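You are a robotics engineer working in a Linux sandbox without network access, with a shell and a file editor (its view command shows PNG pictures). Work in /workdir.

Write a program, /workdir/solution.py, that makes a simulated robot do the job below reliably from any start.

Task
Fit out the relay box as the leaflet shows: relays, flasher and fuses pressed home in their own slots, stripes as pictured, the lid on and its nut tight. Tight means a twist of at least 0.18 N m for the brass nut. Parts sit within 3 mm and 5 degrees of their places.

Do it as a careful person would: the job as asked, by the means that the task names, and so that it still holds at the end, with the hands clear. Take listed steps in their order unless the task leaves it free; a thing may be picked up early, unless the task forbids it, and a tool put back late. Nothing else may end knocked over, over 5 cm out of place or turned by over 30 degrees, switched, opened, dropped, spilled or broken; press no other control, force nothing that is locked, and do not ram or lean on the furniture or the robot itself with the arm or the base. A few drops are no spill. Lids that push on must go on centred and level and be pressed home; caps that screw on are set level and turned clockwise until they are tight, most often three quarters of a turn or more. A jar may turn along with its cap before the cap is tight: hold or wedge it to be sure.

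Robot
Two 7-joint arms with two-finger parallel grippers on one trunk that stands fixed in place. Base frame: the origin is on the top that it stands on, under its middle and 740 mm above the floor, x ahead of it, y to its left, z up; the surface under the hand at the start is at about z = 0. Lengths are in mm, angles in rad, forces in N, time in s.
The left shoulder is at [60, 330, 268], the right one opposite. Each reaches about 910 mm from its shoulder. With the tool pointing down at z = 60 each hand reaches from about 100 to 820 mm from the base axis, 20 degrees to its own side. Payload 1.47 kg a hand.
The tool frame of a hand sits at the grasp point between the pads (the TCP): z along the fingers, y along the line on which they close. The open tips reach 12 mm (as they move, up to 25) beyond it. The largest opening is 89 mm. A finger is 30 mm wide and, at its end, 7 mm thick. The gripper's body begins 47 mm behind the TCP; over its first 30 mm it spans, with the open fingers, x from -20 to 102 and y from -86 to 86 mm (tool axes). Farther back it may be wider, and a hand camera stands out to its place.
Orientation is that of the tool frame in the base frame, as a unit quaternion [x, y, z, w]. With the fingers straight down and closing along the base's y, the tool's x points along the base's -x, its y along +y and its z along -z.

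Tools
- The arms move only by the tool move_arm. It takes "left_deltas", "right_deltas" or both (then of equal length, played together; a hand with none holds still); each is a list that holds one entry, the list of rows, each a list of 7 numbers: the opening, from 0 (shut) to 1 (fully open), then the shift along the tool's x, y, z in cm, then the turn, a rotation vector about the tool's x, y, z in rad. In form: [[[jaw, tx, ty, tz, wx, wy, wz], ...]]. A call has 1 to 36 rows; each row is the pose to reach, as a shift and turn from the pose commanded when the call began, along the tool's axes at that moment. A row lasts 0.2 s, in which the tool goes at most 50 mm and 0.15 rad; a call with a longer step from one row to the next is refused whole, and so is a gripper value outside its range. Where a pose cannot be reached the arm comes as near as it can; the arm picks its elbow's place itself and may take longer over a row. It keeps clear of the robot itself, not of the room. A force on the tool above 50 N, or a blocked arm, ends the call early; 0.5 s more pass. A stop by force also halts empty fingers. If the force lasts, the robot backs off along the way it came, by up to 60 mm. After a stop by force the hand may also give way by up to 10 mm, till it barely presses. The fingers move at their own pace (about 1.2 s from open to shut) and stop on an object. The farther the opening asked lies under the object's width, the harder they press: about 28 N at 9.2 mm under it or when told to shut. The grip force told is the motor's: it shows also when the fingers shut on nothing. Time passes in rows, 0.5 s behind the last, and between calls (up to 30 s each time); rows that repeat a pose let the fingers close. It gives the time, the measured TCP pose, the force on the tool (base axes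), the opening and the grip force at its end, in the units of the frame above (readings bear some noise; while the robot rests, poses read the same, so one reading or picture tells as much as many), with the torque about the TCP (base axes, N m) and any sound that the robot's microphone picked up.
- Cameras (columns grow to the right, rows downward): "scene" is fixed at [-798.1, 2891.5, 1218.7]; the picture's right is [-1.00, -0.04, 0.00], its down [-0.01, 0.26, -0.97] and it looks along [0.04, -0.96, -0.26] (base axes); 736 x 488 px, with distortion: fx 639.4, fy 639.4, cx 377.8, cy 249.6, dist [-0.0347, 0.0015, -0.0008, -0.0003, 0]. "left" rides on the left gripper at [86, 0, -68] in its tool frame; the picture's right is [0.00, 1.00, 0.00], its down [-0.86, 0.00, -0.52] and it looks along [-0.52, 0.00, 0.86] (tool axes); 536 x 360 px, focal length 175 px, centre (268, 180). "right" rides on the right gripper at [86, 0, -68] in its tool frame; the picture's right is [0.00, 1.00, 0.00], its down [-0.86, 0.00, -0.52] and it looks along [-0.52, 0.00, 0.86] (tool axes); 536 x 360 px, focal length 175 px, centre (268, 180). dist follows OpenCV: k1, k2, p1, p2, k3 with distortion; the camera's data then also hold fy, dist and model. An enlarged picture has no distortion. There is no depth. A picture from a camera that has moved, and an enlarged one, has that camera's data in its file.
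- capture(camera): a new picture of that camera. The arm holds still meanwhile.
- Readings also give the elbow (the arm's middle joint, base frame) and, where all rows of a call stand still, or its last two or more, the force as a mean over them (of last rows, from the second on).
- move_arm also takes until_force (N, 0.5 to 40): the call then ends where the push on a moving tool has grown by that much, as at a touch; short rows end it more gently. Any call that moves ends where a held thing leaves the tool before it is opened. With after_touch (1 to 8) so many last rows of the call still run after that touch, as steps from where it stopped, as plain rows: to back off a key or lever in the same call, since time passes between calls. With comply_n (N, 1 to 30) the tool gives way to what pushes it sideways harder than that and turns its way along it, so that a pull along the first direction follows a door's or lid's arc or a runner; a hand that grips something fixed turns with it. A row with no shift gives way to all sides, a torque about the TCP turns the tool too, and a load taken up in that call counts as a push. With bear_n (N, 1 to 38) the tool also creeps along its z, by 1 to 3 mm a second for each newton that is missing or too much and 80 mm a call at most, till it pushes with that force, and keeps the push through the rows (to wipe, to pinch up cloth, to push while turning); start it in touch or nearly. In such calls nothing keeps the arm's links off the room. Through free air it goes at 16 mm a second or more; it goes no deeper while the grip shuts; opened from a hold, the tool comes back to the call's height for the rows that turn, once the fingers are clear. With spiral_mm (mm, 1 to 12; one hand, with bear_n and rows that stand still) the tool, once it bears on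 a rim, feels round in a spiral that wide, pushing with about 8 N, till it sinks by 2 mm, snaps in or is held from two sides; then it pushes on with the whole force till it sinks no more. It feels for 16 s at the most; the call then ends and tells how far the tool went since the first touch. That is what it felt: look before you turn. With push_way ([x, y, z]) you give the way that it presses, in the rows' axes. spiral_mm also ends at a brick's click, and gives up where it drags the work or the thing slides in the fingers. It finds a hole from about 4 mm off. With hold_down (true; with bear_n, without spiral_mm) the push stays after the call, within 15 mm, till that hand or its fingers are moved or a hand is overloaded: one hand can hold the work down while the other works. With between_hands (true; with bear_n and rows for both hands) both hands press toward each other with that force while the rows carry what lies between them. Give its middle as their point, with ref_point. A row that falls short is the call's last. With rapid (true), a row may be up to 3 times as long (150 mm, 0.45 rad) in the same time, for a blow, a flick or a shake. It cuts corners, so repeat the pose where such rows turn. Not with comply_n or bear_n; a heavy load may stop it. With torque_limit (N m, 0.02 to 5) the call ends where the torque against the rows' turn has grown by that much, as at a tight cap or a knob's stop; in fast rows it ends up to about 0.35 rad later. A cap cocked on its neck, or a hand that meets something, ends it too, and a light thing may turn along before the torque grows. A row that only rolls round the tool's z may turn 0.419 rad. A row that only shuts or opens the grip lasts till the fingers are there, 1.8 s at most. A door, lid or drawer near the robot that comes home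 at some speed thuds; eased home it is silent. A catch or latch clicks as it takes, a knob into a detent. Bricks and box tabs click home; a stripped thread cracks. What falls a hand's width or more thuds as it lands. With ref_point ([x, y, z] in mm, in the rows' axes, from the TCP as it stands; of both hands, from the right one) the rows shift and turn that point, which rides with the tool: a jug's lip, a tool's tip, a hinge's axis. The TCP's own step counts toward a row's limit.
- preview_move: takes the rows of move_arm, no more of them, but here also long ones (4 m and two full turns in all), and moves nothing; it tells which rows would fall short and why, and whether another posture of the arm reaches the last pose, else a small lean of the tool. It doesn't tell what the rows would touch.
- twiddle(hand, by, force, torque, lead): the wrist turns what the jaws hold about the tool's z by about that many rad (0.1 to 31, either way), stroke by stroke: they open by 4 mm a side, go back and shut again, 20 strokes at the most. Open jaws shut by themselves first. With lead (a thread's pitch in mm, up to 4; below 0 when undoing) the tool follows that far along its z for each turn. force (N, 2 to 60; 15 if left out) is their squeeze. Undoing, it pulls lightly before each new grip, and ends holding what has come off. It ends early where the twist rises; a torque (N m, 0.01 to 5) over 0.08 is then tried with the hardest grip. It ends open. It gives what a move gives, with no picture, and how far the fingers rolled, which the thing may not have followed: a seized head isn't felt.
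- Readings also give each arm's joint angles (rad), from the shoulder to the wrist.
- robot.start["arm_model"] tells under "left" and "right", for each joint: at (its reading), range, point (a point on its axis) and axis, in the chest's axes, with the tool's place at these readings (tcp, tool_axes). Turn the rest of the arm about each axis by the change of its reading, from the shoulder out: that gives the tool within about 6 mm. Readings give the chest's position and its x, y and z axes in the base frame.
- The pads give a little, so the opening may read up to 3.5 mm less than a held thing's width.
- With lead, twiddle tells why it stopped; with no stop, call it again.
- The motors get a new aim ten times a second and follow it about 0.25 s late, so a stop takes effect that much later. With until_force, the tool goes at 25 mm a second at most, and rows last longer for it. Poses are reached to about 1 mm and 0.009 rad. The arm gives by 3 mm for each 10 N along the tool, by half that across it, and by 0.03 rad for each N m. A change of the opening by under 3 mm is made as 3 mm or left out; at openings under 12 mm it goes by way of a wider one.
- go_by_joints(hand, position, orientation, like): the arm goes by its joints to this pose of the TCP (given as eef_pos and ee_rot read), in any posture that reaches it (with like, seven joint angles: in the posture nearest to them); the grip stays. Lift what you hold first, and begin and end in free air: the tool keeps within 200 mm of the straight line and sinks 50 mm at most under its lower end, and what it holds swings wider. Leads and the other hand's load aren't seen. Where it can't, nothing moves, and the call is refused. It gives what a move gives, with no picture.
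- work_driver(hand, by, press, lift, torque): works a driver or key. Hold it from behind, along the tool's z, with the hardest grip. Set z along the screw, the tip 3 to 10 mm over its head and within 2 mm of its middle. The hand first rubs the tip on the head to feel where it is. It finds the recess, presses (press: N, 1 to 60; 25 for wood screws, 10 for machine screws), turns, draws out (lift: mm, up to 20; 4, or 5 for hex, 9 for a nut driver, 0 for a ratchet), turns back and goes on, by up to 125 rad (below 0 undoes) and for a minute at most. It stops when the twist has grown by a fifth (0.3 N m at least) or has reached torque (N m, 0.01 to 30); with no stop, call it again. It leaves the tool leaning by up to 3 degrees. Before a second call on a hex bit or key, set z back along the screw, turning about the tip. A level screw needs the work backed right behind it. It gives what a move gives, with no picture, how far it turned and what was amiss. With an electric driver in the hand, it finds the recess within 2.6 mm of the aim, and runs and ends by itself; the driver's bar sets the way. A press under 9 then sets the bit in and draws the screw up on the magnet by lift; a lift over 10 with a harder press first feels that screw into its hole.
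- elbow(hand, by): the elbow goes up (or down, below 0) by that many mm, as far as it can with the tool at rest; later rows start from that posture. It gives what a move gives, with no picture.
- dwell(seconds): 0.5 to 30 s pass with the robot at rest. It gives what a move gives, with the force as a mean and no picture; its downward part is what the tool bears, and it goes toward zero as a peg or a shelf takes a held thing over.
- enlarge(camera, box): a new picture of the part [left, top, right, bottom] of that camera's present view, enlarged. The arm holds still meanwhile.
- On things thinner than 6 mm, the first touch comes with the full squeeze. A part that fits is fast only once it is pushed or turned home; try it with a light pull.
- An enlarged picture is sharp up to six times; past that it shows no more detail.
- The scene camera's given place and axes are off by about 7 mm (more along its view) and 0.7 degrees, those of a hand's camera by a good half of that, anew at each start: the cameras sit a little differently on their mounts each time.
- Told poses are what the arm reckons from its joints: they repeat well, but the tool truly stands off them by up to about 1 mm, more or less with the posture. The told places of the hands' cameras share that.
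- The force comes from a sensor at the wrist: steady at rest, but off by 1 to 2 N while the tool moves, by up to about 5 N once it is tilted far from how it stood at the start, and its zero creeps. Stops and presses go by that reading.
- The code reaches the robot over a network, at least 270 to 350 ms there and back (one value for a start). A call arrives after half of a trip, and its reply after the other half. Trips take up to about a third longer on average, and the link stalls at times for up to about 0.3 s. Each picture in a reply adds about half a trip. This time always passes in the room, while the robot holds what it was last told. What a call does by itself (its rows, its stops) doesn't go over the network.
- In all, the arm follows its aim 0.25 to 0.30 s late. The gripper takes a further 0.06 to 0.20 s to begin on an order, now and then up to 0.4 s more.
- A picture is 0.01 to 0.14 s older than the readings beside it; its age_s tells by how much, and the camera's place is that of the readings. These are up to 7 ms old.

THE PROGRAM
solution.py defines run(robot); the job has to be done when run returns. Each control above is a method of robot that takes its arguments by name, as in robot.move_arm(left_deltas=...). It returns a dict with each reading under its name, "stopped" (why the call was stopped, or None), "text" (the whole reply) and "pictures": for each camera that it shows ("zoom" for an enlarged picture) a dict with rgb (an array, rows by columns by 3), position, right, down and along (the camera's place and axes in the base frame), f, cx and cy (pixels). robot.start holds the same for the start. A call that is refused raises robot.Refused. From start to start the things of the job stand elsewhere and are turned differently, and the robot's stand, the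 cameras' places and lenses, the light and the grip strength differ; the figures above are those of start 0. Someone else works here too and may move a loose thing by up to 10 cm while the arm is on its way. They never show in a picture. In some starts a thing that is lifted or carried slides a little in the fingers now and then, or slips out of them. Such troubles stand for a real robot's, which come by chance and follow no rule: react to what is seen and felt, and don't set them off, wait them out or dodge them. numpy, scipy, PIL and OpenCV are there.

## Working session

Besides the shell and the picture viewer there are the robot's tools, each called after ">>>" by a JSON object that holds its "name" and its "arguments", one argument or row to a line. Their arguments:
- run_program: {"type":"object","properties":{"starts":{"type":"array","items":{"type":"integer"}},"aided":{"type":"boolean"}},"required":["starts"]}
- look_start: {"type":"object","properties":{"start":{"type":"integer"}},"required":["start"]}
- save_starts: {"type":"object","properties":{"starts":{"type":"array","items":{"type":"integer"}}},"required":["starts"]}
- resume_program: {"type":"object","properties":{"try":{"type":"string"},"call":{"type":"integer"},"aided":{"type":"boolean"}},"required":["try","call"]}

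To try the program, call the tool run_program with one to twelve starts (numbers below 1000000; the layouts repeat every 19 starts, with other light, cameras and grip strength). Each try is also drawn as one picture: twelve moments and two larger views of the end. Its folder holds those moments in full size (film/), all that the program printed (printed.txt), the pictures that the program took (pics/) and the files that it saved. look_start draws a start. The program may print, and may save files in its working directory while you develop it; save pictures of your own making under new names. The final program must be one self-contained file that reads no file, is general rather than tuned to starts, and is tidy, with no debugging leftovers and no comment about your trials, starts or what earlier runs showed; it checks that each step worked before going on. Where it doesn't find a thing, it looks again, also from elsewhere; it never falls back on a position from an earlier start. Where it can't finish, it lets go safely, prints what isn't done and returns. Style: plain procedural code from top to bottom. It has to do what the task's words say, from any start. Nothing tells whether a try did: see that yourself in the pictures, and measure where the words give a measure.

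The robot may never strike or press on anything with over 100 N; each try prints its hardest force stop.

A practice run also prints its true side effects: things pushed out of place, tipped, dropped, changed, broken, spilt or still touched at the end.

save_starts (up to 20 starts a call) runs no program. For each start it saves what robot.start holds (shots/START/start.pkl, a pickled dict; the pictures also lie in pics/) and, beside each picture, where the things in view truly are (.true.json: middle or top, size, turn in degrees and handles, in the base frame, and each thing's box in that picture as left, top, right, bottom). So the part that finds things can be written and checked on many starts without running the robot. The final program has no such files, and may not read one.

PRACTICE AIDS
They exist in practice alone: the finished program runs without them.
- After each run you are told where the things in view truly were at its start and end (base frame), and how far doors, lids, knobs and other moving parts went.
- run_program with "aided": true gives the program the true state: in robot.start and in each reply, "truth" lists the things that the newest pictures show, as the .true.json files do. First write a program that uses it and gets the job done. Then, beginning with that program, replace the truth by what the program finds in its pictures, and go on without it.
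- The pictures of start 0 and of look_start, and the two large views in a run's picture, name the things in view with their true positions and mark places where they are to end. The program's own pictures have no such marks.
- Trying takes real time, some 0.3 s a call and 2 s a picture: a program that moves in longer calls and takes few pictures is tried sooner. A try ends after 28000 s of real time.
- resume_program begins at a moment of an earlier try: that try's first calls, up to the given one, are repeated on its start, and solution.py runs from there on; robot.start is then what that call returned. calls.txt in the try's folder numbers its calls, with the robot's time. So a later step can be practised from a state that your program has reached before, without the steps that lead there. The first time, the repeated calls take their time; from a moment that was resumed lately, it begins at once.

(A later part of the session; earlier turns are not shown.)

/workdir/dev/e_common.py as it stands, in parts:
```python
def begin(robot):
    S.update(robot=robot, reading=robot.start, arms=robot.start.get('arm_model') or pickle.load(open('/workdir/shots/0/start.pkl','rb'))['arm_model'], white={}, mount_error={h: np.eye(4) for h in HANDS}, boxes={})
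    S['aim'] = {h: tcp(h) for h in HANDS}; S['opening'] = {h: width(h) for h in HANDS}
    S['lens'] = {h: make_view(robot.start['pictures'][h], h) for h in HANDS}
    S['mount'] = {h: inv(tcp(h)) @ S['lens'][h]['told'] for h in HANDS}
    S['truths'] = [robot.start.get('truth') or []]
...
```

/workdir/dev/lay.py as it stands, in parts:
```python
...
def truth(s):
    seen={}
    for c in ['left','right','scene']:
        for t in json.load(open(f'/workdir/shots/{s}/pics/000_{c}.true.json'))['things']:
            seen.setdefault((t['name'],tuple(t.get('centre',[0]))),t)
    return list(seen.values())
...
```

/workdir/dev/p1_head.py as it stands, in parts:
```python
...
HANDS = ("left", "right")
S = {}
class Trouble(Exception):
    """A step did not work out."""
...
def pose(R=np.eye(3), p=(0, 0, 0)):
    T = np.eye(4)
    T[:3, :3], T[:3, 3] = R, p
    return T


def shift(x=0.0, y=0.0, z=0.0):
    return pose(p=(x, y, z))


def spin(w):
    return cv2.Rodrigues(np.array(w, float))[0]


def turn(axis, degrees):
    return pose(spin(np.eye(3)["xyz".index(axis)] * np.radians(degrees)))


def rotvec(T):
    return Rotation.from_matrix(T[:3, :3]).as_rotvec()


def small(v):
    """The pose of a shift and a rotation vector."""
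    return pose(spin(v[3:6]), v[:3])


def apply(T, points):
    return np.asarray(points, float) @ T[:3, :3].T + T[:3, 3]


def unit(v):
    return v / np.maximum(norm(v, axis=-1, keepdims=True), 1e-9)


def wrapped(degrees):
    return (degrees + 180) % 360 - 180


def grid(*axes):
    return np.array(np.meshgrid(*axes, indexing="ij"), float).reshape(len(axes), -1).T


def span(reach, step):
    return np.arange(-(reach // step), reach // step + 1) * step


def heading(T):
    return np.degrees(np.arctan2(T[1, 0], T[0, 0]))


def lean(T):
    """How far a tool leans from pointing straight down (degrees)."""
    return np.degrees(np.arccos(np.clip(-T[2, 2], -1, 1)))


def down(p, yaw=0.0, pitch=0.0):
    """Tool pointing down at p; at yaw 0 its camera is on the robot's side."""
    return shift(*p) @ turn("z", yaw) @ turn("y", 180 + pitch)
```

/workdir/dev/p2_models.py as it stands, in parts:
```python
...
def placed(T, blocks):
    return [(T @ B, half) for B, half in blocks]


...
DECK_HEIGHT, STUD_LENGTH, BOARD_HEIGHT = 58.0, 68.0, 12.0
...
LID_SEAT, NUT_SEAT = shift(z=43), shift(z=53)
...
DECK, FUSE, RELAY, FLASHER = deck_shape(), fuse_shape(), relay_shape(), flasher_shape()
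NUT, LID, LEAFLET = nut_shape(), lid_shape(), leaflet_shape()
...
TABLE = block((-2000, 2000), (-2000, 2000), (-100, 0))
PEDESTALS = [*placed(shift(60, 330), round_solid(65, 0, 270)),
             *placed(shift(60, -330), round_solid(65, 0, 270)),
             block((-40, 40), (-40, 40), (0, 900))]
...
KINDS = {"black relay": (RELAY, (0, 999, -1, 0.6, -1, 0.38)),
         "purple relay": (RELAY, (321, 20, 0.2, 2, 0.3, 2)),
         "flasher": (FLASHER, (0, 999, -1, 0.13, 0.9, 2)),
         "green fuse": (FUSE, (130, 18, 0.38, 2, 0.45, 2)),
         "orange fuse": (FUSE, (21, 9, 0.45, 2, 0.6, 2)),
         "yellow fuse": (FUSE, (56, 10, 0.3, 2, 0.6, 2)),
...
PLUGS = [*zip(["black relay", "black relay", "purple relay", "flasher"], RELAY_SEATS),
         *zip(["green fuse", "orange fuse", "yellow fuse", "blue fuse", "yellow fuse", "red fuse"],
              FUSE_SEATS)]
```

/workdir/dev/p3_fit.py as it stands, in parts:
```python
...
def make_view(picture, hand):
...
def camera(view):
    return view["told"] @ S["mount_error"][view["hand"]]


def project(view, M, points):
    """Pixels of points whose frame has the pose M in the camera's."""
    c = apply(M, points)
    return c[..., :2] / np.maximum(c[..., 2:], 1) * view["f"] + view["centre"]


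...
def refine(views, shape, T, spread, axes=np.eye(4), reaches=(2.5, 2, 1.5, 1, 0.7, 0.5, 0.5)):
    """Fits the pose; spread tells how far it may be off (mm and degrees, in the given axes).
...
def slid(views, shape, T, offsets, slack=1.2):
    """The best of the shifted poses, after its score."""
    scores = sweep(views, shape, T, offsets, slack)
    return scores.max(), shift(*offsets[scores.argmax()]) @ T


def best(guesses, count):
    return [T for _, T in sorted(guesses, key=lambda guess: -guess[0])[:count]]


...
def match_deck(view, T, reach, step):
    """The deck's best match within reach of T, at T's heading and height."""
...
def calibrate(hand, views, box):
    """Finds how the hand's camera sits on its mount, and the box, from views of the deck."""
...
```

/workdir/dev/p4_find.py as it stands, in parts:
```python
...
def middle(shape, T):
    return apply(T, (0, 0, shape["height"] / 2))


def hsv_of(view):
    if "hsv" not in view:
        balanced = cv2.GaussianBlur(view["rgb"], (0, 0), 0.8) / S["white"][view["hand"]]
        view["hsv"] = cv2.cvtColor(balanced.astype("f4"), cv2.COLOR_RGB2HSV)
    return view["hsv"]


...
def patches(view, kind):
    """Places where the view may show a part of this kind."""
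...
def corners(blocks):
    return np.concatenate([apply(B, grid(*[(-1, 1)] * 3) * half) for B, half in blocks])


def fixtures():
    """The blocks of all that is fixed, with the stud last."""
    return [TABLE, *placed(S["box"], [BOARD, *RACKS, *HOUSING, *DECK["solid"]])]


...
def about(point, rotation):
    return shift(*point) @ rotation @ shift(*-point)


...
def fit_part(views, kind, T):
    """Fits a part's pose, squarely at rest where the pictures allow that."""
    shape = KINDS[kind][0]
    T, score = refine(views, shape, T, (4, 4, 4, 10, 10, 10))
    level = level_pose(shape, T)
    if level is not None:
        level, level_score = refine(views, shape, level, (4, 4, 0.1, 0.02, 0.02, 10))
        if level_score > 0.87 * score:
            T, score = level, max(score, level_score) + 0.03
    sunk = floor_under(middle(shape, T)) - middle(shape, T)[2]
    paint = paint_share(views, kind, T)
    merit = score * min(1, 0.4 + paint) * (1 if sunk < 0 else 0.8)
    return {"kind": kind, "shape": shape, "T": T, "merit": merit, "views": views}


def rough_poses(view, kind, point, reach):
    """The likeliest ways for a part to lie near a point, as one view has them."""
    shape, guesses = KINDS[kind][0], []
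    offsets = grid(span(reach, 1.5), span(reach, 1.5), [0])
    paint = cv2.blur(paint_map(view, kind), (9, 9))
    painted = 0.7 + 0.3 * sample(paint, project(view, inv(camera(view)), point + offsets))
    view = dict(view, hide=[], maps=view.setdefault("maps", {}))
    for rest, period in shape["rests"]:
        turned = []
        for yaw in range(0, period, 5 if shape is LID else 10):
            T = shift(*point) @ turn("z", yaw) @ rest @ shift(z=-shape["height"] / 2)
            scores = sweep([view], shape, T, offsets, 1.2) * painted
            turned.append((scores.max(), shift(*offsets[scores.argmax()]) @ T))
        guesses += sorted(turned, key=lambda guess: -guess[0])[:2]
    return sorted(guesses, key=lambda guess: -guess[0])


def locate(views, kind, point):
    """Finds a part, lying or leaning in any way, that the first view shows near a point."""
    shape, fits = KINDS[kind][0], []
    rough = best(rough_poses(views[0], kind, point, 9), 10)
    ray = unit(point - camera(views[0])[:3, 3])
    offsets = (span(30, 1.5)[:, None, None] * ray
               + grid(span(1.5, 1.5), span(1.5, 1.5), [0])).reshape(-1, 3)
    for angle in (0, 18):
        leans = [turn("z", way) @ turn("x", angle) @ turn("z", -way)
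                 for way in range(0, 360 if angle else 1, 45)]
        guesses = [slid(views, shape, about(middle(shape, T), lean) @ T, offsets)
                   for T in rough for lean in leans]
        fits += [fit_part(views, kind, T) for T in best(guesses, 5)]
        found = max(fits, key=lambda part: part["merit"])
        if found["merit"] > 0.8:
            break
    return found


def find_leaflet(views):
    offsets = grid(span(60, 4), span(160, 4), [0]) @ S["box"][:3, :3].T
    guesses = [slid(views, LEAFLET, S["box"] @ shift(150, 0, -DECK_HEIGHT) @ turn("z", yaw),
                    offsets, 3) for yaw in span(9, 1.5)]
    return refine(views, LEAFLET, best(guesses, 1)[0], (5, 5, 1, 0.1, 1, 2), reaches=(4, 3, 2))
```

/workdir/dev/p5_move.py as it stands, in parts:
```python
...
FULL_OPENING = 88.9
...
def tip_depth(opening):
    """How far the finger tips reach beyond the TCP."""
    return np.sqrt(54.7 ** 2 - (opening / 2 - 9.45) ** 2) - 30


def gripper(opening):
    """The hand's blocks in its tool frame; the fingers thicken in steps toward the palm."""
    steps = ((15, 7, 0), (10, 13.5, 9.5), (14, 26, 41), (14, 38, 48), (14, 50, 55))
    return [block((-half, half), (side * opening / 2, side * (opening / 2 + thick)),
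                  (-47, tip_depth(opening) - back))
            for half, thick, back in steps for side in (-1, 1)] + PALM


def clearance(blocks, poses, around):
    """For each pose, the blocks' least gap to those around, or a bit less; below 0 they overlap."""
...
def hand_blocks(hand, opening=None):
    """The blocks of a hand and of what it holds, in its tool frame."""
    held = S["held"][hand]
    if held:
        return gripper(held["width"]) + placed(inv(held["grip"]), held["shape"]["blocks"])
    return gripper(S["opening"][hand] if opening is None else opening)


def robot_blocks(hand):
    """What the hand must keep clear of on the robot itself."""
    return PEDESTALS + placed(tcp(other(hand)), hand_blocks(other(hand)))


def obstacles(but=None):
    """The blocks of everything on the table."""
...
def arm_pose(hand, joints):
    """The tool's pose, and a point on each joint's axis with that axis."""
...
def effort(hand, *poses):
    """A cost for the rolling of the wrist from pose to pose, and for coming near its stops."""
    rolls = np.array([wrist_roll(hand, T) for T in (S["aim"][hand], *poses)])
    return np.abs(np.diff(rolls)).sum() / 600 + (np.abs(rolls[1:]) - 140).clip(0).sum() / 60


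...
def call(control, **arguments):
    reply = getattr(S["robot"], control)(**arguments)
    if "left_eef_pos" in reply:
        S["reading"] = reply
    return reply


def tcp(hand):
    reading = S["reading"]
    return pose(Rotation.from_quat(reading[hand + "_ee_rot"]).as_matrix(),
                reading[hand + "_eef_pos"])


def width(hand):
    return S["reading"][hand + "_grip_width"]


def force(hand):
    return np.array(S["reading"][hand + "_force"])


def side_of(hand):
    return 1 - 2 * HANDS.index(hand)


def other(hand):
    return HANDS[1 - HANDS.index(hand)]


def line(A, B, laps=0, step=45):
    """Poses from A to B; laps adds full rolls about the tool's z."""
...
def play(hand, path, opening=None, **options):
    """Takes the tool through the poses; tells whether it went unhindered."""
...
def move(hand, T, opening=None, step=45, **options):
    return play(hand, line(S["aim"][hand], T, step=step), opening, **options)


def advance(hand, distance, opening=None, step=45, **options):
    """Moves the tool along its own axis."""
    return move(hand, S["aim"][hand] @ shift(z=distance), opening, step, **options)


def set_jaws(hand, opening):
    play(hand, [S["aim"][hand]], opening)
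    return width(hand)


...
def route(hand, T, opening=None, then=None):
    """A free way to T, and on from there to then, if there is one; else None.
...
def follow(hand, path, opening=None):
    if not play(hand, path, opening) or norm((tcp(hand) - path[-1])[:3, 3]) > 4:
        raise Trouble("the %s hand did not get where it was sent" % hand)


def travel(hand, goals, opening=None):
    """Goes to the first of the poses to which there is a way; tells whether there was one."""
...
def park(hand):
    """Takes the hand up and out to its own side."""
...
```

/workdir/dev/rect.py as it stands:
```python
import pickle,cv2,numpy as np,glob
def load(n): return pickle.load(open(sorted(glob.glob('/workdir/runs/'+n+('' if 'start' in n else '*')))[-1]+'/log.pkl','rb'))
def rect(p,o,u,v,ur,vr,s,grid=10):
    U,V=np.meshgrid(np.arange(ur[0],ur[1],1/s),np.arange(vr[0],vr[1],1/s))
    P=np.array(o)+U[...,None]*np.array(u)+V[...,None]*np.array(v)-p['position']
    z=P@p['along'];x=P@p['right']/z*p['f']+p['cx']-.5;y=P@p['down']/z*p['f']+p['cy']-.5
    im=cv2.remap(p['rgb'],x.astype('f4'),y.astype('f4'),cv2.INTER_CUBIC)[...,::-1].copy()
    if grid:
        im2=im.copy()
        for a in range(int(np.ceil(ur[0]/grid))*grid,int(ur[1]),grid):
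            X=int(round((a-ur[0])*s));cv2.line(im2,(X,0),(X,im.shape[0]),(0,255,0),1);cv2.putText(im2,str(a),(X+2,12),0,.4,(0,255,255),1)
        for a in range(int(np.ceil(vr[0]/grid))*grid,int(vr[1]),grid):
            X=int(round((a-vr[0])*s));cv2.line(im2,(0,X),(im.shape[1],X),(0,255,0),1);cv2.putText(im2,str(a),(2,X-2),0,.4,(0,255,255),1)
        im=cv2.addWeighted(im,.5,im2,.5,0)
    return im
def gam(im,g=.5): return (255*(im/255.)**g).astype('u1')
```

```bash
cd /workdir/dev; cat > p6_look.py <<'E'


# ---------------------------------------------------------------- looking

# Where a hand surveys its own half of the table from: place beside the box, yaw and pitch.
STATIONS = [((55, 230, 370), 25, 17), ((-40, 290, 300), 90, 15), ((-110, 170, 300), 170, 15),
            ((20, 120, 260), 45, 25)]


def look(hand, point, half):
    """An enlarged picture that shows at least half mm to each side of the point."""
    lens = S["lens"][hand]
    M = inv(tcp(hand) @ lens["mount"] @ S["mount_error"][hand])
    whole = np.array(lens["rgb"].shape[1::-1])
    size = whole * np.clip(lens["f"] * half / apply(M, point)[2] / whole[1], 1 / 12, 1 / 2)
    centre = np.clip(project(lens, M, point), size, whole - size)
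    box = [int(round(v)) for v in (*centre - size, *centre + size)]
    view = make_view(call("enlarge", camera=hand, box=box)["pictures"]["zoom"], hand)
    for each in HANDS:
        view["hide"] += placed(tcp(each), gripper(width(each))[:-4])
    if hand in S["boxes"]:
        view["hide"] += fixtures()
    for part in S["fitted"]:
        view["hide"] += placed(part["T"], part["shape"]["solid"])
    return view


def find_box():
    """Seeks the deck, turned any way, in front of the robot."""
    centre = shift(330, 0, DECK_HEIGHT)
    for half in (190, 320):
        for hand in HANDS:
            view = look(hand, centre[:3, 3], half)
            T, score = max((match_deck(view, centre @ turn("z", yaw), half, 2.0)
                            for yaw in range(0, 360, 4)), key=lambda match: match[1])
            if score > 0.35:
                return T
    raise Trouble("the box is not in sight")


def calibrate_camera(hand):
    side, centre, views = side_of(hand), S["box"][:3, 3], []
    park(other(hand))
    for place, yaw, pitch in (((20, 0, 150), 0, 0), ((0, 40 * side, 190), 80, 0),
                              ((-50, 0, 170), 160, 10), ((40, 170 * side, 310), 45, 15)):
        if travel(hand, [down(centre + place, side * (yaw + more), pitch) for more in (0, 25)]):
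            views.append(look(hand, centre, 95))
    S["box"] = S["boxes"][hand] = calibrate(hand, views, S["box"])


def begin(robot):
    """Finds the box and the leaflet, calibrates the cameras and surveys the table."""
    S.update(robot=robot, reading=robot.start, arms=robot.start["arm_model"], aim={}, opening={},
             lens={}, white={}, boxes={}, mount_error={}, held={}, loose=[], hints=[], fitted=[],
             missed=[])
    for hand in HANDS:
        lens = make_view(robot.start["pictures"][hand], hand)
        S["lens"][hand] = dict(lens, mount=inv(tcp(hand)) @ lens["told"])
        S["aim"][hand], S["opening"][hand] = tcp(hand), width(hand)
        S["mount_error"][hand], S["held"][hand] = np.eye(4), None
    for hand in HANDS:
        move(hand, down((380, 270 * side_of(hand), 380), 25 * side_of(hand), 15))
    S["box"] = find_box()
    S["leaflet"] = S["box"] @ shift(110, 0, -DECK_HEIGHT)
    wide = [look(hand, S["box"][:3, 3], 999) for hand in HANDS]
    for hand in HANDS[::-1]:
        calibrate_camera(hand)
    leaflet, score = find_leaflet(wide)
    if score > 0.3:
        S["leaflet"] = leaflet
    for hand in HANDS:
        survey(hand, STATIONS[0], KINDS)


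def survey(hand, station, kinds):
    """Notes the parts that show on the hand's half of the table, and hints of others."""
    (x, y, z), yaw, pitch = station
    side, centre = side_of(hand), S["box"][:3, 3] * (1, 1, 0)
    park(other(hand))
    goals = [down(centre + (x, side * y, z), side * (yaw + more), pitch) for more in (0, 30)]
    if not travel(hand, goals, FULL_OPENING):
        return
    tiles = [(x, y, 125) for x in (-135, 35) for y in (95, 305)]
    if station is not STATIONS[0]:
        tiles += [(-50, 520, 220), (-220, 200, 220)]
    views = [look(hand, centre + (x, side * y, BOARD_HEIGHT), half) for x, y, half in tiles]
    seen = [part for view in views for kind in kinds
            for part in sightings(view, kind, station is not STATIONS[0])]
    for part in sorted(seen, key=lambda part: -part["merit"]):
        if part["merit"] > 0.6 and not parts_near(place_of(part), 14):
            S["loose"].append(part)
        elif not any(kind == part["kind"] and norm(point - place_of(part)) < 30
                     for kind, point in S["hints"]) and not parts_near(place_of(part), 14):
            S["hints"].append((part["kind"], place_of(part)))


def close_views(point):
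    """Two views of a point, from straight above and aslant."""
    hand = hands_for(point)[0]
    pairs = [[down(point + (0, 0, 152), yaw) @ shift(x) for x in (-75, 10)]
             for yaw in range(0, 360, 30)]
    for hand in hand, other(hand):
        park(other(hand))
        for first, second in sorted(pairs, key=lambda pair: effort(hand, *pair)):
            room = clearance(gripper(60), line(first, second), obstacles() + robot_blocks(hand))
            path = room.min() > 10 and route(hand, first, 60, then=second)
            if path:
                follow(hand, path, 60)
                view = look(hand, point, 72)
                follow(hand, line(first, second))
                return [view, look(hand, point, 72)]
    return None


def hands_for(point):
    return HANDS if point[1] > S["box"][1, 3] - 40 else HANDS[::-1]


def examine(kind, point):
    """Measures a part of this kind near the point, if there is one, and what lies beside it."""
    views = close_views(point)
    stale = [part for part in S["loose"] if norm((place_of(part) - point)[:2]) < 55
             and (part["kind"] == kind or views and part["shape"] is not LID)]
    forget(*stale)
    if not views:
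        return None
    others = {part["kind"] for part in stale} | {name for name in KINDS if "fuse" in name}
    found = []
    for name in [kind, *sorted(others - {kind})]:
        for place in sorted(patches(views[0], name), key=lambda place: norm(place - point))[:4]:
            if norm((place - point)[:2]) < 75 and not parts_near(place, 12):
                part = locate(views, name, place)
                if part["merit"] > 0.55 and not parts_near(place_of(part), 12):
                    S["loose"].append(part)
                    found += [part] * (name == kind)
    return min(found, key=lambda part: norm(place_of(part) - point), default=None)


def find(kind):
    """A loose part of this kind, freshly measured; the table is searched again if need be."""
    searches = [(hand, station) for station in STATIONS[1:] + STATIONS[:1] for hand in HANDS]
    point = S["box"][:3, 3]
    while True:
        known = [part for part in S["loose"] if part["kind"] == kind]
        hints = [k for k, hint in enumerate(S["hints"]) if hint[0] == kind]
        if known or hints:
            point = (place_of(max(known, key=lambda part: part["merit"])) if known
                     else S["hints"].pop(hints[0])[1])
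            part = examine(kind, point)
            if part and norm((place_of(part) - point)[:2]) > 25:
                part = examine(kind, place_of(part))
            if part:
                return part
        elif searches:
            first = len(searches) % 2 == 0 and hands_for(point)[0] == "right"
            survey(*searches.pop(int(first)), [kind])
        else:
            raise Trouble("the %s is nowhere to be seen" % kind)
E
cat > p7_plan.py <<'E'


# ---------------------------------------------------------------- choosing grips
# A grip is the tool's pose in the part's frame.  Choices are weighed by costs.

def tightness(room):
    return 5 * np.exp(-np.maximum(room, -5) / 1.2)


def hold_at(shape, yaw, bite, opening):
    return shift(z=shape["height"] - bite + tip_depth(opening)) @ down((0, 0, 0), yaw)


def holds(shape):
    """The grips in which a part can be fitted: cost, grip and width."""
    for less in (0, 2.5):
        for yaw in shape["holds"]:
            across = 2 * shape["half"][(yaw // 90 + 1) % 2]
            yield 0.2 * less, hold_at(shape, yaw, shape["bite"] - less, across), across


def seatings(hand, shape, grip, across, seat):
    """The turns of its seat into which a part so held can go, each after its cost."""
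    seats = [seat @ turn("z", twin) for twin in shape["twins"]]
    tools = [S["box"] @ T @ grip for T in seats]
    room = clearance(gripper(across + 5), tools, obstacles())
    return sorted(((0.3 * tightness(gap) + effort(hand, tool), T)
                   for gap, tool, T in zip(room, tools, seats)), key=lambda way: way[0])


def laid(shape, grip, rest):
    """The part at rest on z = 0, or tipped a little if that spares the tool a steep lean."""
    tool = rest @ grip
    tip = np.radians(np.clip(lean(tool) - 42, 0, 27))
    T = pose(spin(unit(np.cross(tool[:3, 2], (0, 0, -1))) * tip)) @ rest
    return shift(z=-corners(placed(T, shape["blocks"]))[:, 2].min()) @ T


def pick_costs(part, grips, across, gap, blocks):
    """Fingers may come nearer to what the part lies on than to what stands beside it."""
    tools = part["T"] @ grips
    room = np.minimum(clearance(blocks, shift(z=2.3) @ tools, obstacles(but=part)),
                      clearance(blocks, grips, part["shape"]["blocks"]))
    costs = tightness(room) + (lean(tools[0]) / 40) ** 2
    for missed in S["missed"]:
        costs += 2.5 * ((norm(tools[:, :3, 3] - missed[:3, 3], axis=1) < 10)
                        & (np.abs(tools[:, :3, 1] @ missed[:3, 1]) > 0.9))
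    return costs


def onward_costs(shape, grips, across):
    """The costs of passing a part so held to the other hand, and of setting it down."""
    fingers = gripper(across)[:-4]
    passing = np.min([1 + cost + tightness(clearance(fingers, grips,
                                                     placed(hold, gripper(wide + 15)[:-4])))
                      for cost, hold, wide in holds(shape)], axis=0)
    laying = np.full(len(grips), 99.0)
    for rest in shape["layings"]:
        tools = laid(shape, grips[0], rest) @ grips
        if lean(tools[0]) < 53:
            room = clearance(fingers, shift(z=2.3) @ tools, [TABLE])
            laying = np.minimum(laying, 2.5 + tightness(room) + (lean(tools[0]) / 80) ** 2)
    return passing, laying


def other_grips(part):
    """The best grip for each pinch and slant: cost, grip, width, gap and what follows it."""
    for pinch in part["shape"]["pinches"]:
        for slant in range(0, 360, 15):
            D, across = pinch["T"] @ turn("y", slant), pinch["width"]
            if lean(part["T"] @ D) > 48:
                continue
            x, _, z = (pinch["spots"] @ turn("y", slant)[:3, :3]).T
            places = grid(span(24, 2), z.min() + pinch["cover"] + np.arange(0, 9, 0.75))
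            spare = np.minimum(15 - np.abs(x - places[:, :1]), places[:, 1:] - z).max(1)
            spare -= pinch["cover"] - 1e-6
            grips = np.array([D @ shift(u, 0, depth - tip_depth(across)) for u, depth in places])
            keep = (spare >= 0) & (clearance(gripper(across)[:2], part["T"] @ grips,
                                             fixtures()[:2]) > -0.5)
            if not keep.any():
                continue
            grips, spare = grips[keep], spare[keep]
            picking = np.array([pick_costs(part, grips, across, gap, gripper(across + 2 * gap)[:-4])
                                for gap in GAPS])
            onward = np.array(onward_costs(part["shape"], grips, across))
            costs = picking.min(0) + onward.min(0) + 0.6 * np.exp(-spare / 2)
            k = costs.argmin()
            for flip in (0, 180):
                yield (costs[k] - picking[:, k].min(), grips[k] @ turn("z", flip), across,
                       GAPS[picking[:, k].argmin()], ("pass", "lay")[onward[:, k].argmin()])


def weighed(part, seat, grips):
    """Plans to pick the part up in these grips, with either hand, the best first."""
    plans = []
    for cost, grip, across, gap, then in grips:
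        tool = part["T"] @ grip
        cost += pick_costs(part, grip[None], across, gap, gripper(across + 2 * gap))[0]
        for rank, hand in enumerate(hands_for(tool[:3, 3])):
            total = cost + 1.2 * rank + effort(hand, tool)
            if then == "fit":
                total += seatings(hand, part["shape"], grip, across, seat)[0][0]
            plans.append({"cost": total, "hand": hand, "grip": grip, "width": across, "gap": gap,
                          "then": then})
    return sorted(plans, key=lambda plan: plan["cost"])


def pick_plans(part, seat):
    """Plans to pick a part up; those in which it can be fitted at once come first, if good."""
    direct = weighed(part, seat, [(cost, grip, across, gap, "fit")
                                  for cost, grip, across in holds(part["shape"]) for gap in GAPS
                                  if lean(part["T"] @ grip) < 58])
    yield from (plan for plan in direct[:8] if plan["cost"] < 2.5)
    yield from sorted(direct + weighed(part, seat, other_grips(part)),
                      key=lambda plan: plan["cost"])[:40]


def meetings(giver, grip, hold):
    """Poses for a part to change hands in, with each tool leaning in from its own side."""
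    half = np.arccos(np.clip(grip[:3, 2] @ hold[:3, 2], -1, 1)) / 2
    across = np.sin(half) * side_of(giver)
    R = Rotation.align_vectors([(0, -across, -np.cos(half)), (0, across, -np.cos(half)), (0, 0, 1)],
                               [grip[:3, 2], hold[:3, 2], grip[:3, 0]], [1, 1, 0.01])[0]
    x, y = max(S["box"][0, 3] - 110, 215), S["box"][1, 3]
    for cost, place in ((0, (x, y, 150)), (0.6, (x + 50, y, 210))):
        for yaw in span(40, 20):
            yield cost + abs(yaw) / 100, shift(*place) @ turn("z", yaw) @ pose(R.as_matrix())
E
python3 - <<'E'
p=open('p7_plan.py').read()
p=p.replace('''weighed by costs.

''','''weighed by costs.

GAPS = (2.5, 4.5)


''').replace('def pick_costs(part, grips, across, gap, blocks):','def pick_costs(part, grips, blocks):').replace('pick_costs(part, grips, across, gap, gripper','pick_costs(part, grips, gripper').replace('pick_costs(part, grip[None], across, gap, gripper','pick_costs(part, grip[None], gripper')
open('p7_plan.py','w').write(p)
p=open('p4_find.py').read()
p=p.replace('''def hsv_of(view):''','''def place_of(part):
    return middle(part["shape"], part["T"])


def parts_near(point, reach):
    return [part for part in S["loose"] + S["fitted"] if norm((place_of(part) - point)[:2]) < reach
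            and abs(place_of(part)[2] - point[2]) < 30]


def forget(*parts):
    S["loose"] = [part for part in S["loose"] if all(part is not gone for gone in parts)]


def hsv_of(view):''')
p=p.replace('def rough_poses(view, kind, point, reach):','def rough_poses(view, kind, point, reach, rests=None):').replace('in shape["rests"]:\n        turned','in shape["rests"][:rests]:\n        turned')
p=p.replace('''def locate(views, kind, point):''','''def sightings(view, kind, thorough):
    """The parts of a kind that one view may show; unless thorough, plugs are taken to stand."""
    rests = None if thorough or KINDS[kind][0] in (FUSE, NUT) else 1
    for point in patches(view, kind):
        x, y, _ = apply(inv(S["box"]), point)
        on_box = abs(x) < 68 and abs(y) < 115
        behind = apply(inv(S["leaflet"]), point)
        if (behind[0] > 0 and abs(behind[1]) < 215 or parts_near(point, 12)
                or not thorough and (on_box or abs(y) > 410)):
            continue
        rough = rough_poses(view, kind, point, 6, rests)
        if rough[0][0] > 0.3:
            part = max((fit_part([view], kind, T) for T in best(rough, 3)),
                       key=lambda part: part["merit"])
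            if part["merit"] > 0.35:
                yield part


def locate(views, kind, point):''')
open('p4_find.py','w').write(p)
E
cat > p8_work.py <<'E'


# ---------------------------------------------------------------- handling parts

def lower(hand, distance, **options):
    return move(hand, shift(z=-distance) @ S["aim"][hand], **options)


def reach_in(hand, T):
    """Goes gently to T; tells whether nothing was in the way."""
    if move(hand, T, step=5, until_force=6):
        return True
    short = norm((tcp(hand) - T)[:3, 3])
    advance(hand, -0.7)
    return short < 2.5


def grip_part(hand, across):
    return -4.5 < set_jaws(hand, 0) - across < 3


def let_go(hand, gap):
    held, S["held"][hand] = S["held"][hand], None
    set_jaws(hand, min(FULL_OPENING, held["width"] + 2 * gap))


def measure_grip(hand):
    """Looks how the part sits in the fingers, in which it may have slid or swung."""
    held, tool = S["held"][hand], tcp(hand)
    shape, T = held["shape"], tool @ inv(held["grip"])
    centre = middle(shape, T)
    view = look(hand, centre, 22 + max(shape["half"]))
    offsets = grid(span(10, 1), [0], span(10, 1)) @ tool[:3, :3].T
    swung = [slid([view], shape, about(centre, pose(spin(tool[:3, 1] * angle))) @ T, offsets)
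             for angle in np.radians(span(40, 5))]
    fits = [refine([view], shape, guess, (3, 0.7, 3, 0.5, 6, 0.5), tool)
            for guess in best(swung, 3)]
    T, score = refine([view], shape, T, (3, 0.7, 0.7, 0.3, 0.3, 0.3), tool)
    T, score = max([(T, score + 0.07)] + fits, key=lambda fit: fit[1])
    if score < 0.4:
        raise Trouble("the %s does not sit properly in the fingers" % held["kind"])
    held["grip"] = inv(T) @ tool
    return view


def pick_up(part, seat):
    """Picks a measured part up in the best way that is open; gives the plan that it took."""
    for plan in pick_plans(part, seat):
        hand, opening = plan["hand"], plan["width"] + 2 * plan["gap"]
        tool = part["T"] @ plan["grip"]
        park(other(hand))
        path = plan["cost"] < 14 and route(hand, tool @ shift(z=-55), opening, then=tool)
        if path:
            break
    else:
        raise Trouble("there is no way to get at the %s" % part["kind"])
    follow(hand, path, opening)
    shape, spread = part["shape"], (2, 2, 0.2, 0.2, 0.2, 2)
    view = look(hand, place_of(part), 25 + max(shape["half"]))
    T, score = refine([view], shape, part["T"], spread)
    if score < 0.35 or norm(middle(shape, T) - place_of(part)) > 4:
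        S["missed"].append(tool)
        raise Trouble("the %s is not where it was" % part["kind"])
    part["T"] = refine(part["views"] + [view, view], shape, T, spread)[0]
    if not (reach_in(hand, part["T"] @ plan["grip"]) and grip_part(hand, plan["width"])):
        S["missed"].append(tool)
        set_jaws(hand, opening)
        raise Trouble("the fingers missed the %s" % part["kind"])
    forget(part)
    S["held"][hand] = dict(part, grip=inv(part["T"]) @ tcp(hand), width=plan["width"])
    if not (lower(hand, -20, step=7) and lower(hand, -25)):
        raise Trouble("the %s is caught on something" % part["kind"])
    return plan


def set_down(hand):
    """Leaves the held part on a free spot of the board."""
    held = S["held"][hand]
    shape, grip = held["shape"], held["grip"]
    blocks, around = hand_blocks(hand), obstacles()[2:] + PEDESTALS
    spots = apply(S["box"], grid(np.arange(-140, 71, 30), span(330, 30),
                                 [BOARD_HEIGHT - DECK_HEIGHT]))
    as_held = pose((down((0, 0, 0)) @ inv(grip))[:3, :3])
    ways = []
    for rank, rest in enumerate([*shape["layings"], as_held]):
        T = laid(shape, grip, rest)
        floor = clearance(gripper(held["width"])[:-4], [T @ grip], [TABLE])[0]
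        if lean(T @ grip) < 58 and floor > -2.5:
            tools = [shift(*spot) @ turn("z", yaw) @ T @ grip
                     for spot in spots for yaw in range(0, 360, 60)]
            rooms = clearance(blocks, tools, around).clip(max=30)
            ways += [(5 * (rest is as_held) + lean(tool) / 60 - room / 10 + effort(hand, tool)
                      + norm((tool - tcp(hand))[:2, 3]) / 400, tool)
                     for tool, room in zip(tools, rooms) if room > 8]
    for _, tool in sorted(ways, key=lambda way: way[0])[:60:3]:
        path = route(hand, shift(z=45) @ tool, then=tool)
        if path:
            follow(hand, path)
            if reach_in(hand, shift(z=0.5) @ tool):
                let_go(hand, 4)
                S["hints"].insert(0, (held["kind"], middle(shape, tool @ inv(grip))))
                advance(hand, -50)
                return
            lower(hand, -45)
    raise Trouble("there is no room to set the %s down" % held["kind"])


def hand_over(giver, seat):
    """Passes the held part to the other hand, which takes it so that it can be fitted."""
    taker, held = other(giver), S["held"][giver]
    shape, ways = held["shape"], []
    for cost, hold, across in holds(shape):
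        room = clearance(gripper(held["width"]), [held["grip"]], placed(hold, gripper(across + 15)))
        cost += tightness(room[0]) + seatings(taker, shape, hold, across, seat)[0][0]
        ways += [(cost + more + effort(giver, T @ held["grip"]) + effort(taker, T @ hold),
                  T, hold, across) for more, T in meetings(giver, held["grip"], hold)]
    for cost, T, hold, across in sorted(ways, key=lambda way: way[0])[:12]:
        if cost < 9 and travel(giver, [T @ held["grip"]]):
            first = measure_grip(giver)
            T = tcp(giver) @ inv(held["grip"])
            if travel(taker, [T @ hold @ shift(z=-85)], across + 15):
                break
    else:
        raise Trouble("the hands cannot pass the %s" % held["kind"])
    advance(taker, 50)
    second = look(taker, middle(shape, T), 22 + max(shape["half"]))
    T = refine([first, second, second], shape, T, (1.5, 1.5, 1.5, 1, 1, 1))[0]
    if not (reach_in(taker, T @ hold) and grip_part(taker, across)):
        set_jaws(taker, across + 15)
        advance(taker, -85)
        raise Trouble("the %s hand missed the %s" % (taker, held["kind"]))
    S["held"][taker] = dict(held, grip=inv(T) @ tcp(taker), width=across)
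    let_go(giver, 8)
    advance(giver, -85)
    park(giver)
    return taker


def fetch(kind, seat):
    """Gets a part of this kind into a hand, held ready for its seat; gives that hand."""
    for _ in range(4):
        plan = pick_up(find(kind), seat)
        if plan["then"] == "fit":
            return plan["hand"]
        measure_grip(plan["hand"])
        if plan["then"] == "pass":
            return hand_over(plan["hand"], seat)
        set_down(plan["hand"])
    raise Trouble("the %s cannot be taken the right way up" % kind)


# ---------------------------------------------------------------- fitting parts

def hover(hand, seat, height):
    """Lines the held part up at a height over its seat, by sight; gives the seat's pose."""
    held = S["held"][hand]
    shape, high = held["shape"], height + held["shape"]["pins"] + 14
    for _, seat in seatings(hand, shape, held["grip"], held["width"], seat)[:4]:
        T = S["boxes"][hand] @ seat
        path = route(hand, shift(z=high) @ T @ held["grip"], then=T @ held["grip"])
        if path:
            break
    else:
        raise Trouble("the %s hand cannot reach the seat" % hand)
    follow(hand, path)
    for _ in range(4):
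        measure_grip(hand)
        view = look(hand, (S["box"] @ seat)[:3, 3] * (1, 1, 0) + (0, 0, DECK_HEIGHT), 65)
        view["hide"] += placed(tcp(hand) @ inv(held["grip"]), shape["solid"])
        box, score = refine([view], DECK, S["boxes"][hand], (2, 2, 0.5, 0.1, 0.1, 0.5))
        if score > 0.3:
            T = box @ seat
        goal = shift(z=height) @ T @ held["grip"]
        if norm((goal - tcp(hand))[:3, 3]) < 1.5:
            break
        follow(hand, line(S["aim"][hand], shift(z=max(0, (tcp(hand) - goal)[2, 3])) @ goal))
        follow(hand, line(S["aim"][hand], goal, step=20))
    return T


def press(hand, limit):
    """Pushes straight down, giving way sideways, until a snap or until the force is at the limit.

    Gives the tool's pose under that push, and eases off.
    """
    tare, snaps = force(hand), S["snaps"]
    lower(hand, 35, step=3, until_force=5)
    aim = S["aim"][hand]
    for _ in range(20):
        load = force(hand) - tare
        if load[2] > limit - 1.5 or S["snaps"] > snaps:
            break
        aim = shift(*np.clip(0.25 * load[:2], -1.5, 1.5),
                    -np.clip((limit - load[2]) / 3, 0.8, 4)) @ aim
        if not play(hand, [aim]):
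            break
        S["aim"][hand] = aim
    pressed = tcp(hand)
    play(hand, [pressed])
    return pressed


def insert(hand, seat, entry, push):
    """Puts the held part into or onto its seat, which it first meets entry mm above home."""
    held = S["held"][hand]
    for _ in range(3):
        T = hover(hand, seat, entry + 7)
        move(hand, shift(z=entry + 3) @ T @ held["grip"])
        for feeling in (False, True):
            if feeling:
                play(hand, [S["aim"][hand]] * 3, bear_n=min(push, 15), spiral_mm=3)
            if (inv(T) @ press(hand, push) @ inv(held["grip"]))[2, 3] < entry - 4.5:
                let_go(hand, 2.5)
                S["fitted"].append(dict(held, T=S["box"] @ seat))
                return T
        lower(hand, -15)
    raise Trouble("the %s does not go in" % held["kind"])


def feel_top(hand, shape, T, push, spots=((0, 0),)):
    """Presses on a part's top with shut fingers; gives how high it stands above the pose T."""
    yaw = min(shape["holds"], key=lambda yaw: abs(wrapped(
        heading(T @ down((0, 0, 0), yaw)) - heading(tcp(hand)))))
    heights = []
    for spot in spots:
        tool = T @ shift(*spot) @ hold_at(shape, yaw, 0, 0)
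        lower(hand, (tcp(hand) - tool)[2, 3] - 24)
        move(hand, shift(z=24) @ tool)
        set_jaws(hand, 0)
        lower(hand, 10)
        heights.append((press(hand, push) - tool)[2, 3])
    lower(hand, -30)
    return max(heights)


def fit_plug(kind, seat):
    hand = fetch(kind, seat)
    shape, snaps = KINDS[kind][0], S["snaps"]
    T = insert(hand, seat, shape["pins"], 32)
    for _ in range(3):
        height = feel_top(hand, shape, T, 14 if S["snaps"] > snaps else 46)
        if -3 < height < 2:
            return
        snaps = S["snaps"]
    part = S["fitted"].pop()
    S["hints"].insert(0, (kind, place_of(part)))
    raise Trouble("the %s is not home" % kind)


def fit_lid(kind, seat):
    hand = fetch(kind, seat)
    T = insert(hand, seat, STUD_LENGTH - seat[2, 3], 25)
    for push in (30, 45, 45):
        if -3 < feel_top(hand, LID, T, push, ((0, 25), (0, -25))) < 2:
            return
    part = S["fitted"].pop()
    S["hints"].insert(0, (kind, place_of(part)))
    raise Trouble("the lid is not home")


def fit_nut(kind, seat):
    if S["fitted"][-1]["shape"] is NUT:
        hand = "right"
        T = S["boxes"][hand] @ seat
        park(other(hand))
        travel(hand, [shift(z=50) @ T @ hold_at(NUT, yaw, 0, 27) for yaw in (180, 270, 90)], 36)
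    else:
        hand = fetch(kind, seat)
        T = insert(hand, seat, STUD_LENGTH - seat[2, 3], 8)
    for _ in range(8):
        set_jaws(hand, 36)
        move(hand, shift(*T[:3, 3]) @ hold_at(NUT, heading(tcp(hand)) + 180, 8.5, 27), step=10)
        reply = call("twiddle", hand=hand, by=20, force=20, torque=NUT_TORQUE, lead=1)
        S["aim"][hand], S["opening"][hand] = tcp(hand), width(hand)
        if "torque asked for" in (reply["stopped"] or ""):
            if feel_top(hand, NUT, T, 6) < 2:
                return
            break
    raise Trouble("the nut is not tight")


def recover():
    """Draws both hands back and empties them."""
    for hand in sorted(HANDS, key=lambda hand: bool(S["held"][hand])):
        if S["held"][hand]:
            lower(hand, -35, step=10)
            set_down(hand)
        elif tcp(hand)[2, 3] < 200:
            advance(hand, -50)


def persist(step, kind, seat):
    """Carries a step out, starting it afresh when something goes wrong."""
    S["missed"] = []
    for attempt in range(8):
        try:
            if attempt:
                recover()
            return step(kind, seat)
        except Trouble as trouble:
            print("%s: %s" % (kind, trouble))
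    raise Trouble("the %s could not be fitted" % kind)


def run(robot):
    steps = [(fit_plug, kind, seat) for kind, seat in PLUGS]
    steps += [(fit_lid, "lid", LID_SEAT), (fit_nut, "nut", NUT_SEAT)]
    try:
        begin(robot)
        while steps:
            persist(*steps[0])
            steps.pop(0)
    except Trouble as trouble:
        print("Stopped, as %s. Not done: %s." % (trouble, ", ".join(step[1] for step in steps)))
    try:
        if S["boxes"]:
            recover()
            for hand in HANDS:
                park(hand)
    except Trouble as trouble:
        print("The hands are not clear, as %s." % trouble)
    if not steps:
        print("The relay box is fitted out.")
E
python3 - <<'E'
p=open('p5_move.py').read()
p=p.replace('''    reply = getattr(S["robot"], control)(**arguments)
''','''    try:
        reply = getattr(S["robot"], control)(**arguments)
    except S["robot"].Refused as refusal:
        raise Trouble("the robot refused a call (%s)" % refusal)
    S["snaps"] += "snap" in reply["text"].partition("heard:")[2]
''')
open('p5_move.py','w').write(p)
p=open('p6_look.py').read()
p=p.replace('missed=[])','missed=[], snaps=0)')
open('p6_look.py','w').write(p)
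p=open('p2_models.py').read()
p+='NUT_TORQUE = 0.27\n'
open('p2_models.py','w').write(p)
E
grep -h -m3 heard ../runs/00[78]*/notes.txt | cut -c1-250 | head -4
```

```text
[53 #42] mv1 l [376.   17.5  97.5] z[-0.    0.04 -1.  ] cam90 F [-6.2, 2.8, 18.4] w 27.9  heard: snap
[93 #71] mv8 l [375.8 -27.5  96.8] z[ 0.01  0.01 -1.  ] cam-0 F [-0.6, 0.5, 0.3] w 27.9 {'until_force': 30} heard: snap stopped in row 8 (left hand): the force on the tool changed by as much as was asked; the commanded pose now lies on the row's line
[133 #99] mv10 l [376.4 -76.4  96.1] z[-0.    0.04 -1.  ] cam90 F [-9.9, 8.8, 29.8] w 27.9 {'bear_n': 35} heard: snap
[58 #40] mv1 l [326.1  -7.5  91.6] z[-0.01  0.   -1.  ] cam-0 F [-4.9, 8.3, 23.3] w 9.1  heard: snap
```

```bash
cd /workdir/dev; cat > mock.py <<'E'
import sys,traceback;sys.path.insert(0,'/workdir/dev')
exec(open('/workdir/dev/off.py').read())
from lay import truth
def tool(T): return '%s lean%.0f cam%.0f' % (np.round(T[:3, 3]), lean(T), np.degrees(np.arctan2(-T[1, 0], -T[0, 0])))
class Mock:
    class Refused(Exception): pass
    def __init__(s,n):
        s.start=pickle.load(open(f'/workdir/shots/{n}/start.pkl','rb')); s.r=dict(s.start); s.n=0; s.rows=0
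    def move_arm(s,left_deltas=None,right_deltas=None,**o):
        h='left' if left_deltas else 'right'; rows=(left_deltas or right_deltas)[0]; s.n+=1; s.rows+=len(rows)
        assert 1<=len(rows)<=36
        A=tcp(h); q=np.array(s.r[h+'_joint angles'],float); prev=A
        for r in rows:
            T=A@small(np.r_[np.array(r[1:4])*10,r[4:]]); D=inv(prev)@T; prev=T
            assert norm(D[:3,3])<50.01 and norm(rotvec(D))<.1501,(D,)
            for _ in range(6):
                F,P,ax=arm_pose(h,q); miss=np.r_[(T-F)[:3,3]/300,cv2.Rodrigues(T[:3,:3]@F[:3,:3].T)[0].ravel()]
                J=np.vstack([np.cross(ax,F[:3,3]-P).T/300,ax.T]); q+=J.T@np.linalg.solve(J@J.T+1e-3*np.eye(6),miss)
        s.r=dict(s.r); s.r.update({h+'_eef_pos':T[:3,3],h+'_ee_rot':Rotation.from_matrix(T[:3,:3]).as_quat(),h+'_joint angles':q,h+'_grip_width':max(rows[-1][0]*88.9,s.w.get(h,0) if rows[-1][0]==0 else 0),'text':'','stopped':None})
        return s.r
    def preview_move(s,**a): s.n+=1; return {'every row is in reach':'','text':''}
    def twiddle(s,**a): return dict(s.r,stopped='torque asked for')
def world(n):
    T=truth(n); b=[t for t in T if t['name']=='relay box'][0]['centre']; parts=[]; k=0; rng=np.random.default_rng(n)
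    F=[t for t in json.load(open(f'/workdir/shots/{n}/pics/000_left.true.json'))['things'] if t['name']=='blade fuse']
    F+=[t for t in T if t['name']=='blade fuse' and all(t['centre']!=f['centre'] for f in F)]
    for t,(kind,_) in zip(F,PLUGS[4:]):
        parts.append((kind,shift(*t['centre'][:2],t['centre'][2]-.55)@turn('z',t['yaw'])@turn('y',t['tilt'])@turn('z',90)@shift(z=-4.45)))
    for t in T:
        c=t['centre']; kind={'lamp relay':'black relay','horn relay':'purple relay','flasher can':'flasher'}.get(t['name'])
        if kind: parts.append((kind,shift(*c[:2],30)@turn('z',t['yaw']+90)))
        if t['name']=='clear lid': parts.append(('lid',shift(*c[:2],64)@turn('z',t['yaw']+90)))
        if t['name']=='brass nut': parts.append(('nut',shift(*c)@turn('z',t['yaw'])@turn('y',t['tilt'])@shift(z=-7.5)))
    return shift(*b[:2],58),[dict(kind=k,shape=KINDS[k][0],T=T,merit=1,views=[]) for k,T in parts]
import json
def begin(robot):
    S.update(robot=robot, reading=robot.start, arms=robot.start["arm_model"], aim={h:tcp(h) for h in ()}, opening={}, held={h:None for h in HANDS}, hints=[], fitted=[], missed=[], snaps=0)
    for h in HANDS: S['aim'][h],S['opening'][h]=tcp(h),width(h)
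    S['box'],S['loose']=world(N); S['boxes']={h:S['box'] for h in HANDS}; S['leaflet']=S['box']@shift(125,0,-58); robot.w={}
    for h in HANDS: move(h, down((380, 270 * side_of(h), 380), 25 * side_of(h), 15))
    if ONLY: 
        for k,seat in PLUGS[:4]:
            p=[p for p in S['loose'] if p['kind']==k][0]; forget(p); S['fitted'].append(dict(p,T=S['box']@seat))
        del PLUGS[:4]
def look(*a): return {'hide':[]}
def refine(views,shape,T,*a,**k): return T,1
def measure_grip(h): pass
def find(kind):
    P=[p for p in S['loose'] if p['kind']==kind]
    if not P: raise SystemExit
    if not close_views(place_of(P[0])): print('   no close views',kind)
    return P[0]
def grip_part(h,a): S['robot'].w[h]=a; set_jaws(h,0); return True
def press(h,l):
    held=S['held'][h]; lower(h,{id(LID):28,id(NUT):12}.get(id(held['shape']),14) if held else 14); return tcp(h)
_pick=pick_up
def pick_up(part,seat):
    t=time.process_time(); p=_pick(part,seat); T=part['T']@p['grip']
    if p['cost']>float(sys.argv[3]): print('  ',part['kind'],p['hand'][0],p['then'],'cost %.1f w%.0f gap%.1f'%(p['cost'],p['width'],p['gap']),tool(T),'%.1fs'%(time.process_time()-t))
    return p
_let=let_go
def let_go(h,gap):
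    held=S['held'][h]; _let(h,gap); S['robot'].w[h]=0
    if gap==4:
        T=tcp(h)@inv(held['grip']); print('   laid',tool(tcp(h)),np.round(T[:3,2],2))
        if held['shape'] is NUT: T=shift(*T[:2,3],12)
        S['loose'].append(dict(held,T=T))
ONLY=False
for N in range(int(sys.argv[1]),int(sys.argv[2])):
    R=Mock(N); t=time.process_time()
    try: run(R)
    except SystemExit: pass
    print(N,'calls',R.n,'rows',R.rows,'cpu %.0f'%(time.process_time()-t),flush=True)
E
time python3 mock.py 0 1 0 2>&1 | tail -30
```

```text
   flasher l fit cost 0.2 w30 gap4.5 [362. 163.  74.] lean0 cam-90 0.1s
   green fuse l lay cost 3.6 w34 gap4.5 [311. 265.  38.] lean0 cam167 0.2s
   laid [ 211. -136.   38.] lean0 cam180 [0. 1. 0.]
   green fuse r pass cost 2.2 w29 gap4.5 [ 207. -147.   38.] lean0 cam-90 0.2s
   orange fuse l lay cost 3.4 w29 gap4.5 [315. 326.  38.] lean0 cam-103 0.3s
   laid [ 201. -113.   38.] lean0 cam30 [-0.87 -0.5   0.  ]
   orange fuse r pass cost 2.3 w29 gap4.5 [ 213. -106.   38.] lean0 cam-150 0.2s
   yellow fuse l fit cost 0.2 w9 gap4.5 [237. 100.  65.] lean0 cam-0 0.0s
   blue fuse l pass cost 2.1 w29 gap4.5 [430. 315.  38.] lean0 cam72 0.2s
   yellow fuse l pass cost 2.2 w29 gap4.5 [232.  -1.  38.] lean0 cam110 0.2s
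   red fuse l pass cost 2.6 w29 gap2.5 [298. 210.  37.] lean0 cam99 0.2s
   lid r fit cost 0.8 w40 gap4.5 [ 357. -295.   89.] lean0 cam94 0.0s
   no close views nut
nut: there is no way to get at the nut
   no close views nut
nut: there is no way to get at the nut
   no close views nut
nut: there is no way to get at the nut
   no close views nut
nut: there is no way to get at the nut
   no close views nut
nut: there is no way to get at the nut
   no close views nut
nut: there is no way to get at the nut
   no close views nut
nut: there is no way to get at the nut
   no close views nut
nut: there is no way to get at the nut
Stopped, as the nut could not be fitted. Not done: nut.
0 calls 351 rows 1121 cpu 301
real	5m6.781s
user	4m26.221s
sys	0m35.498s
```

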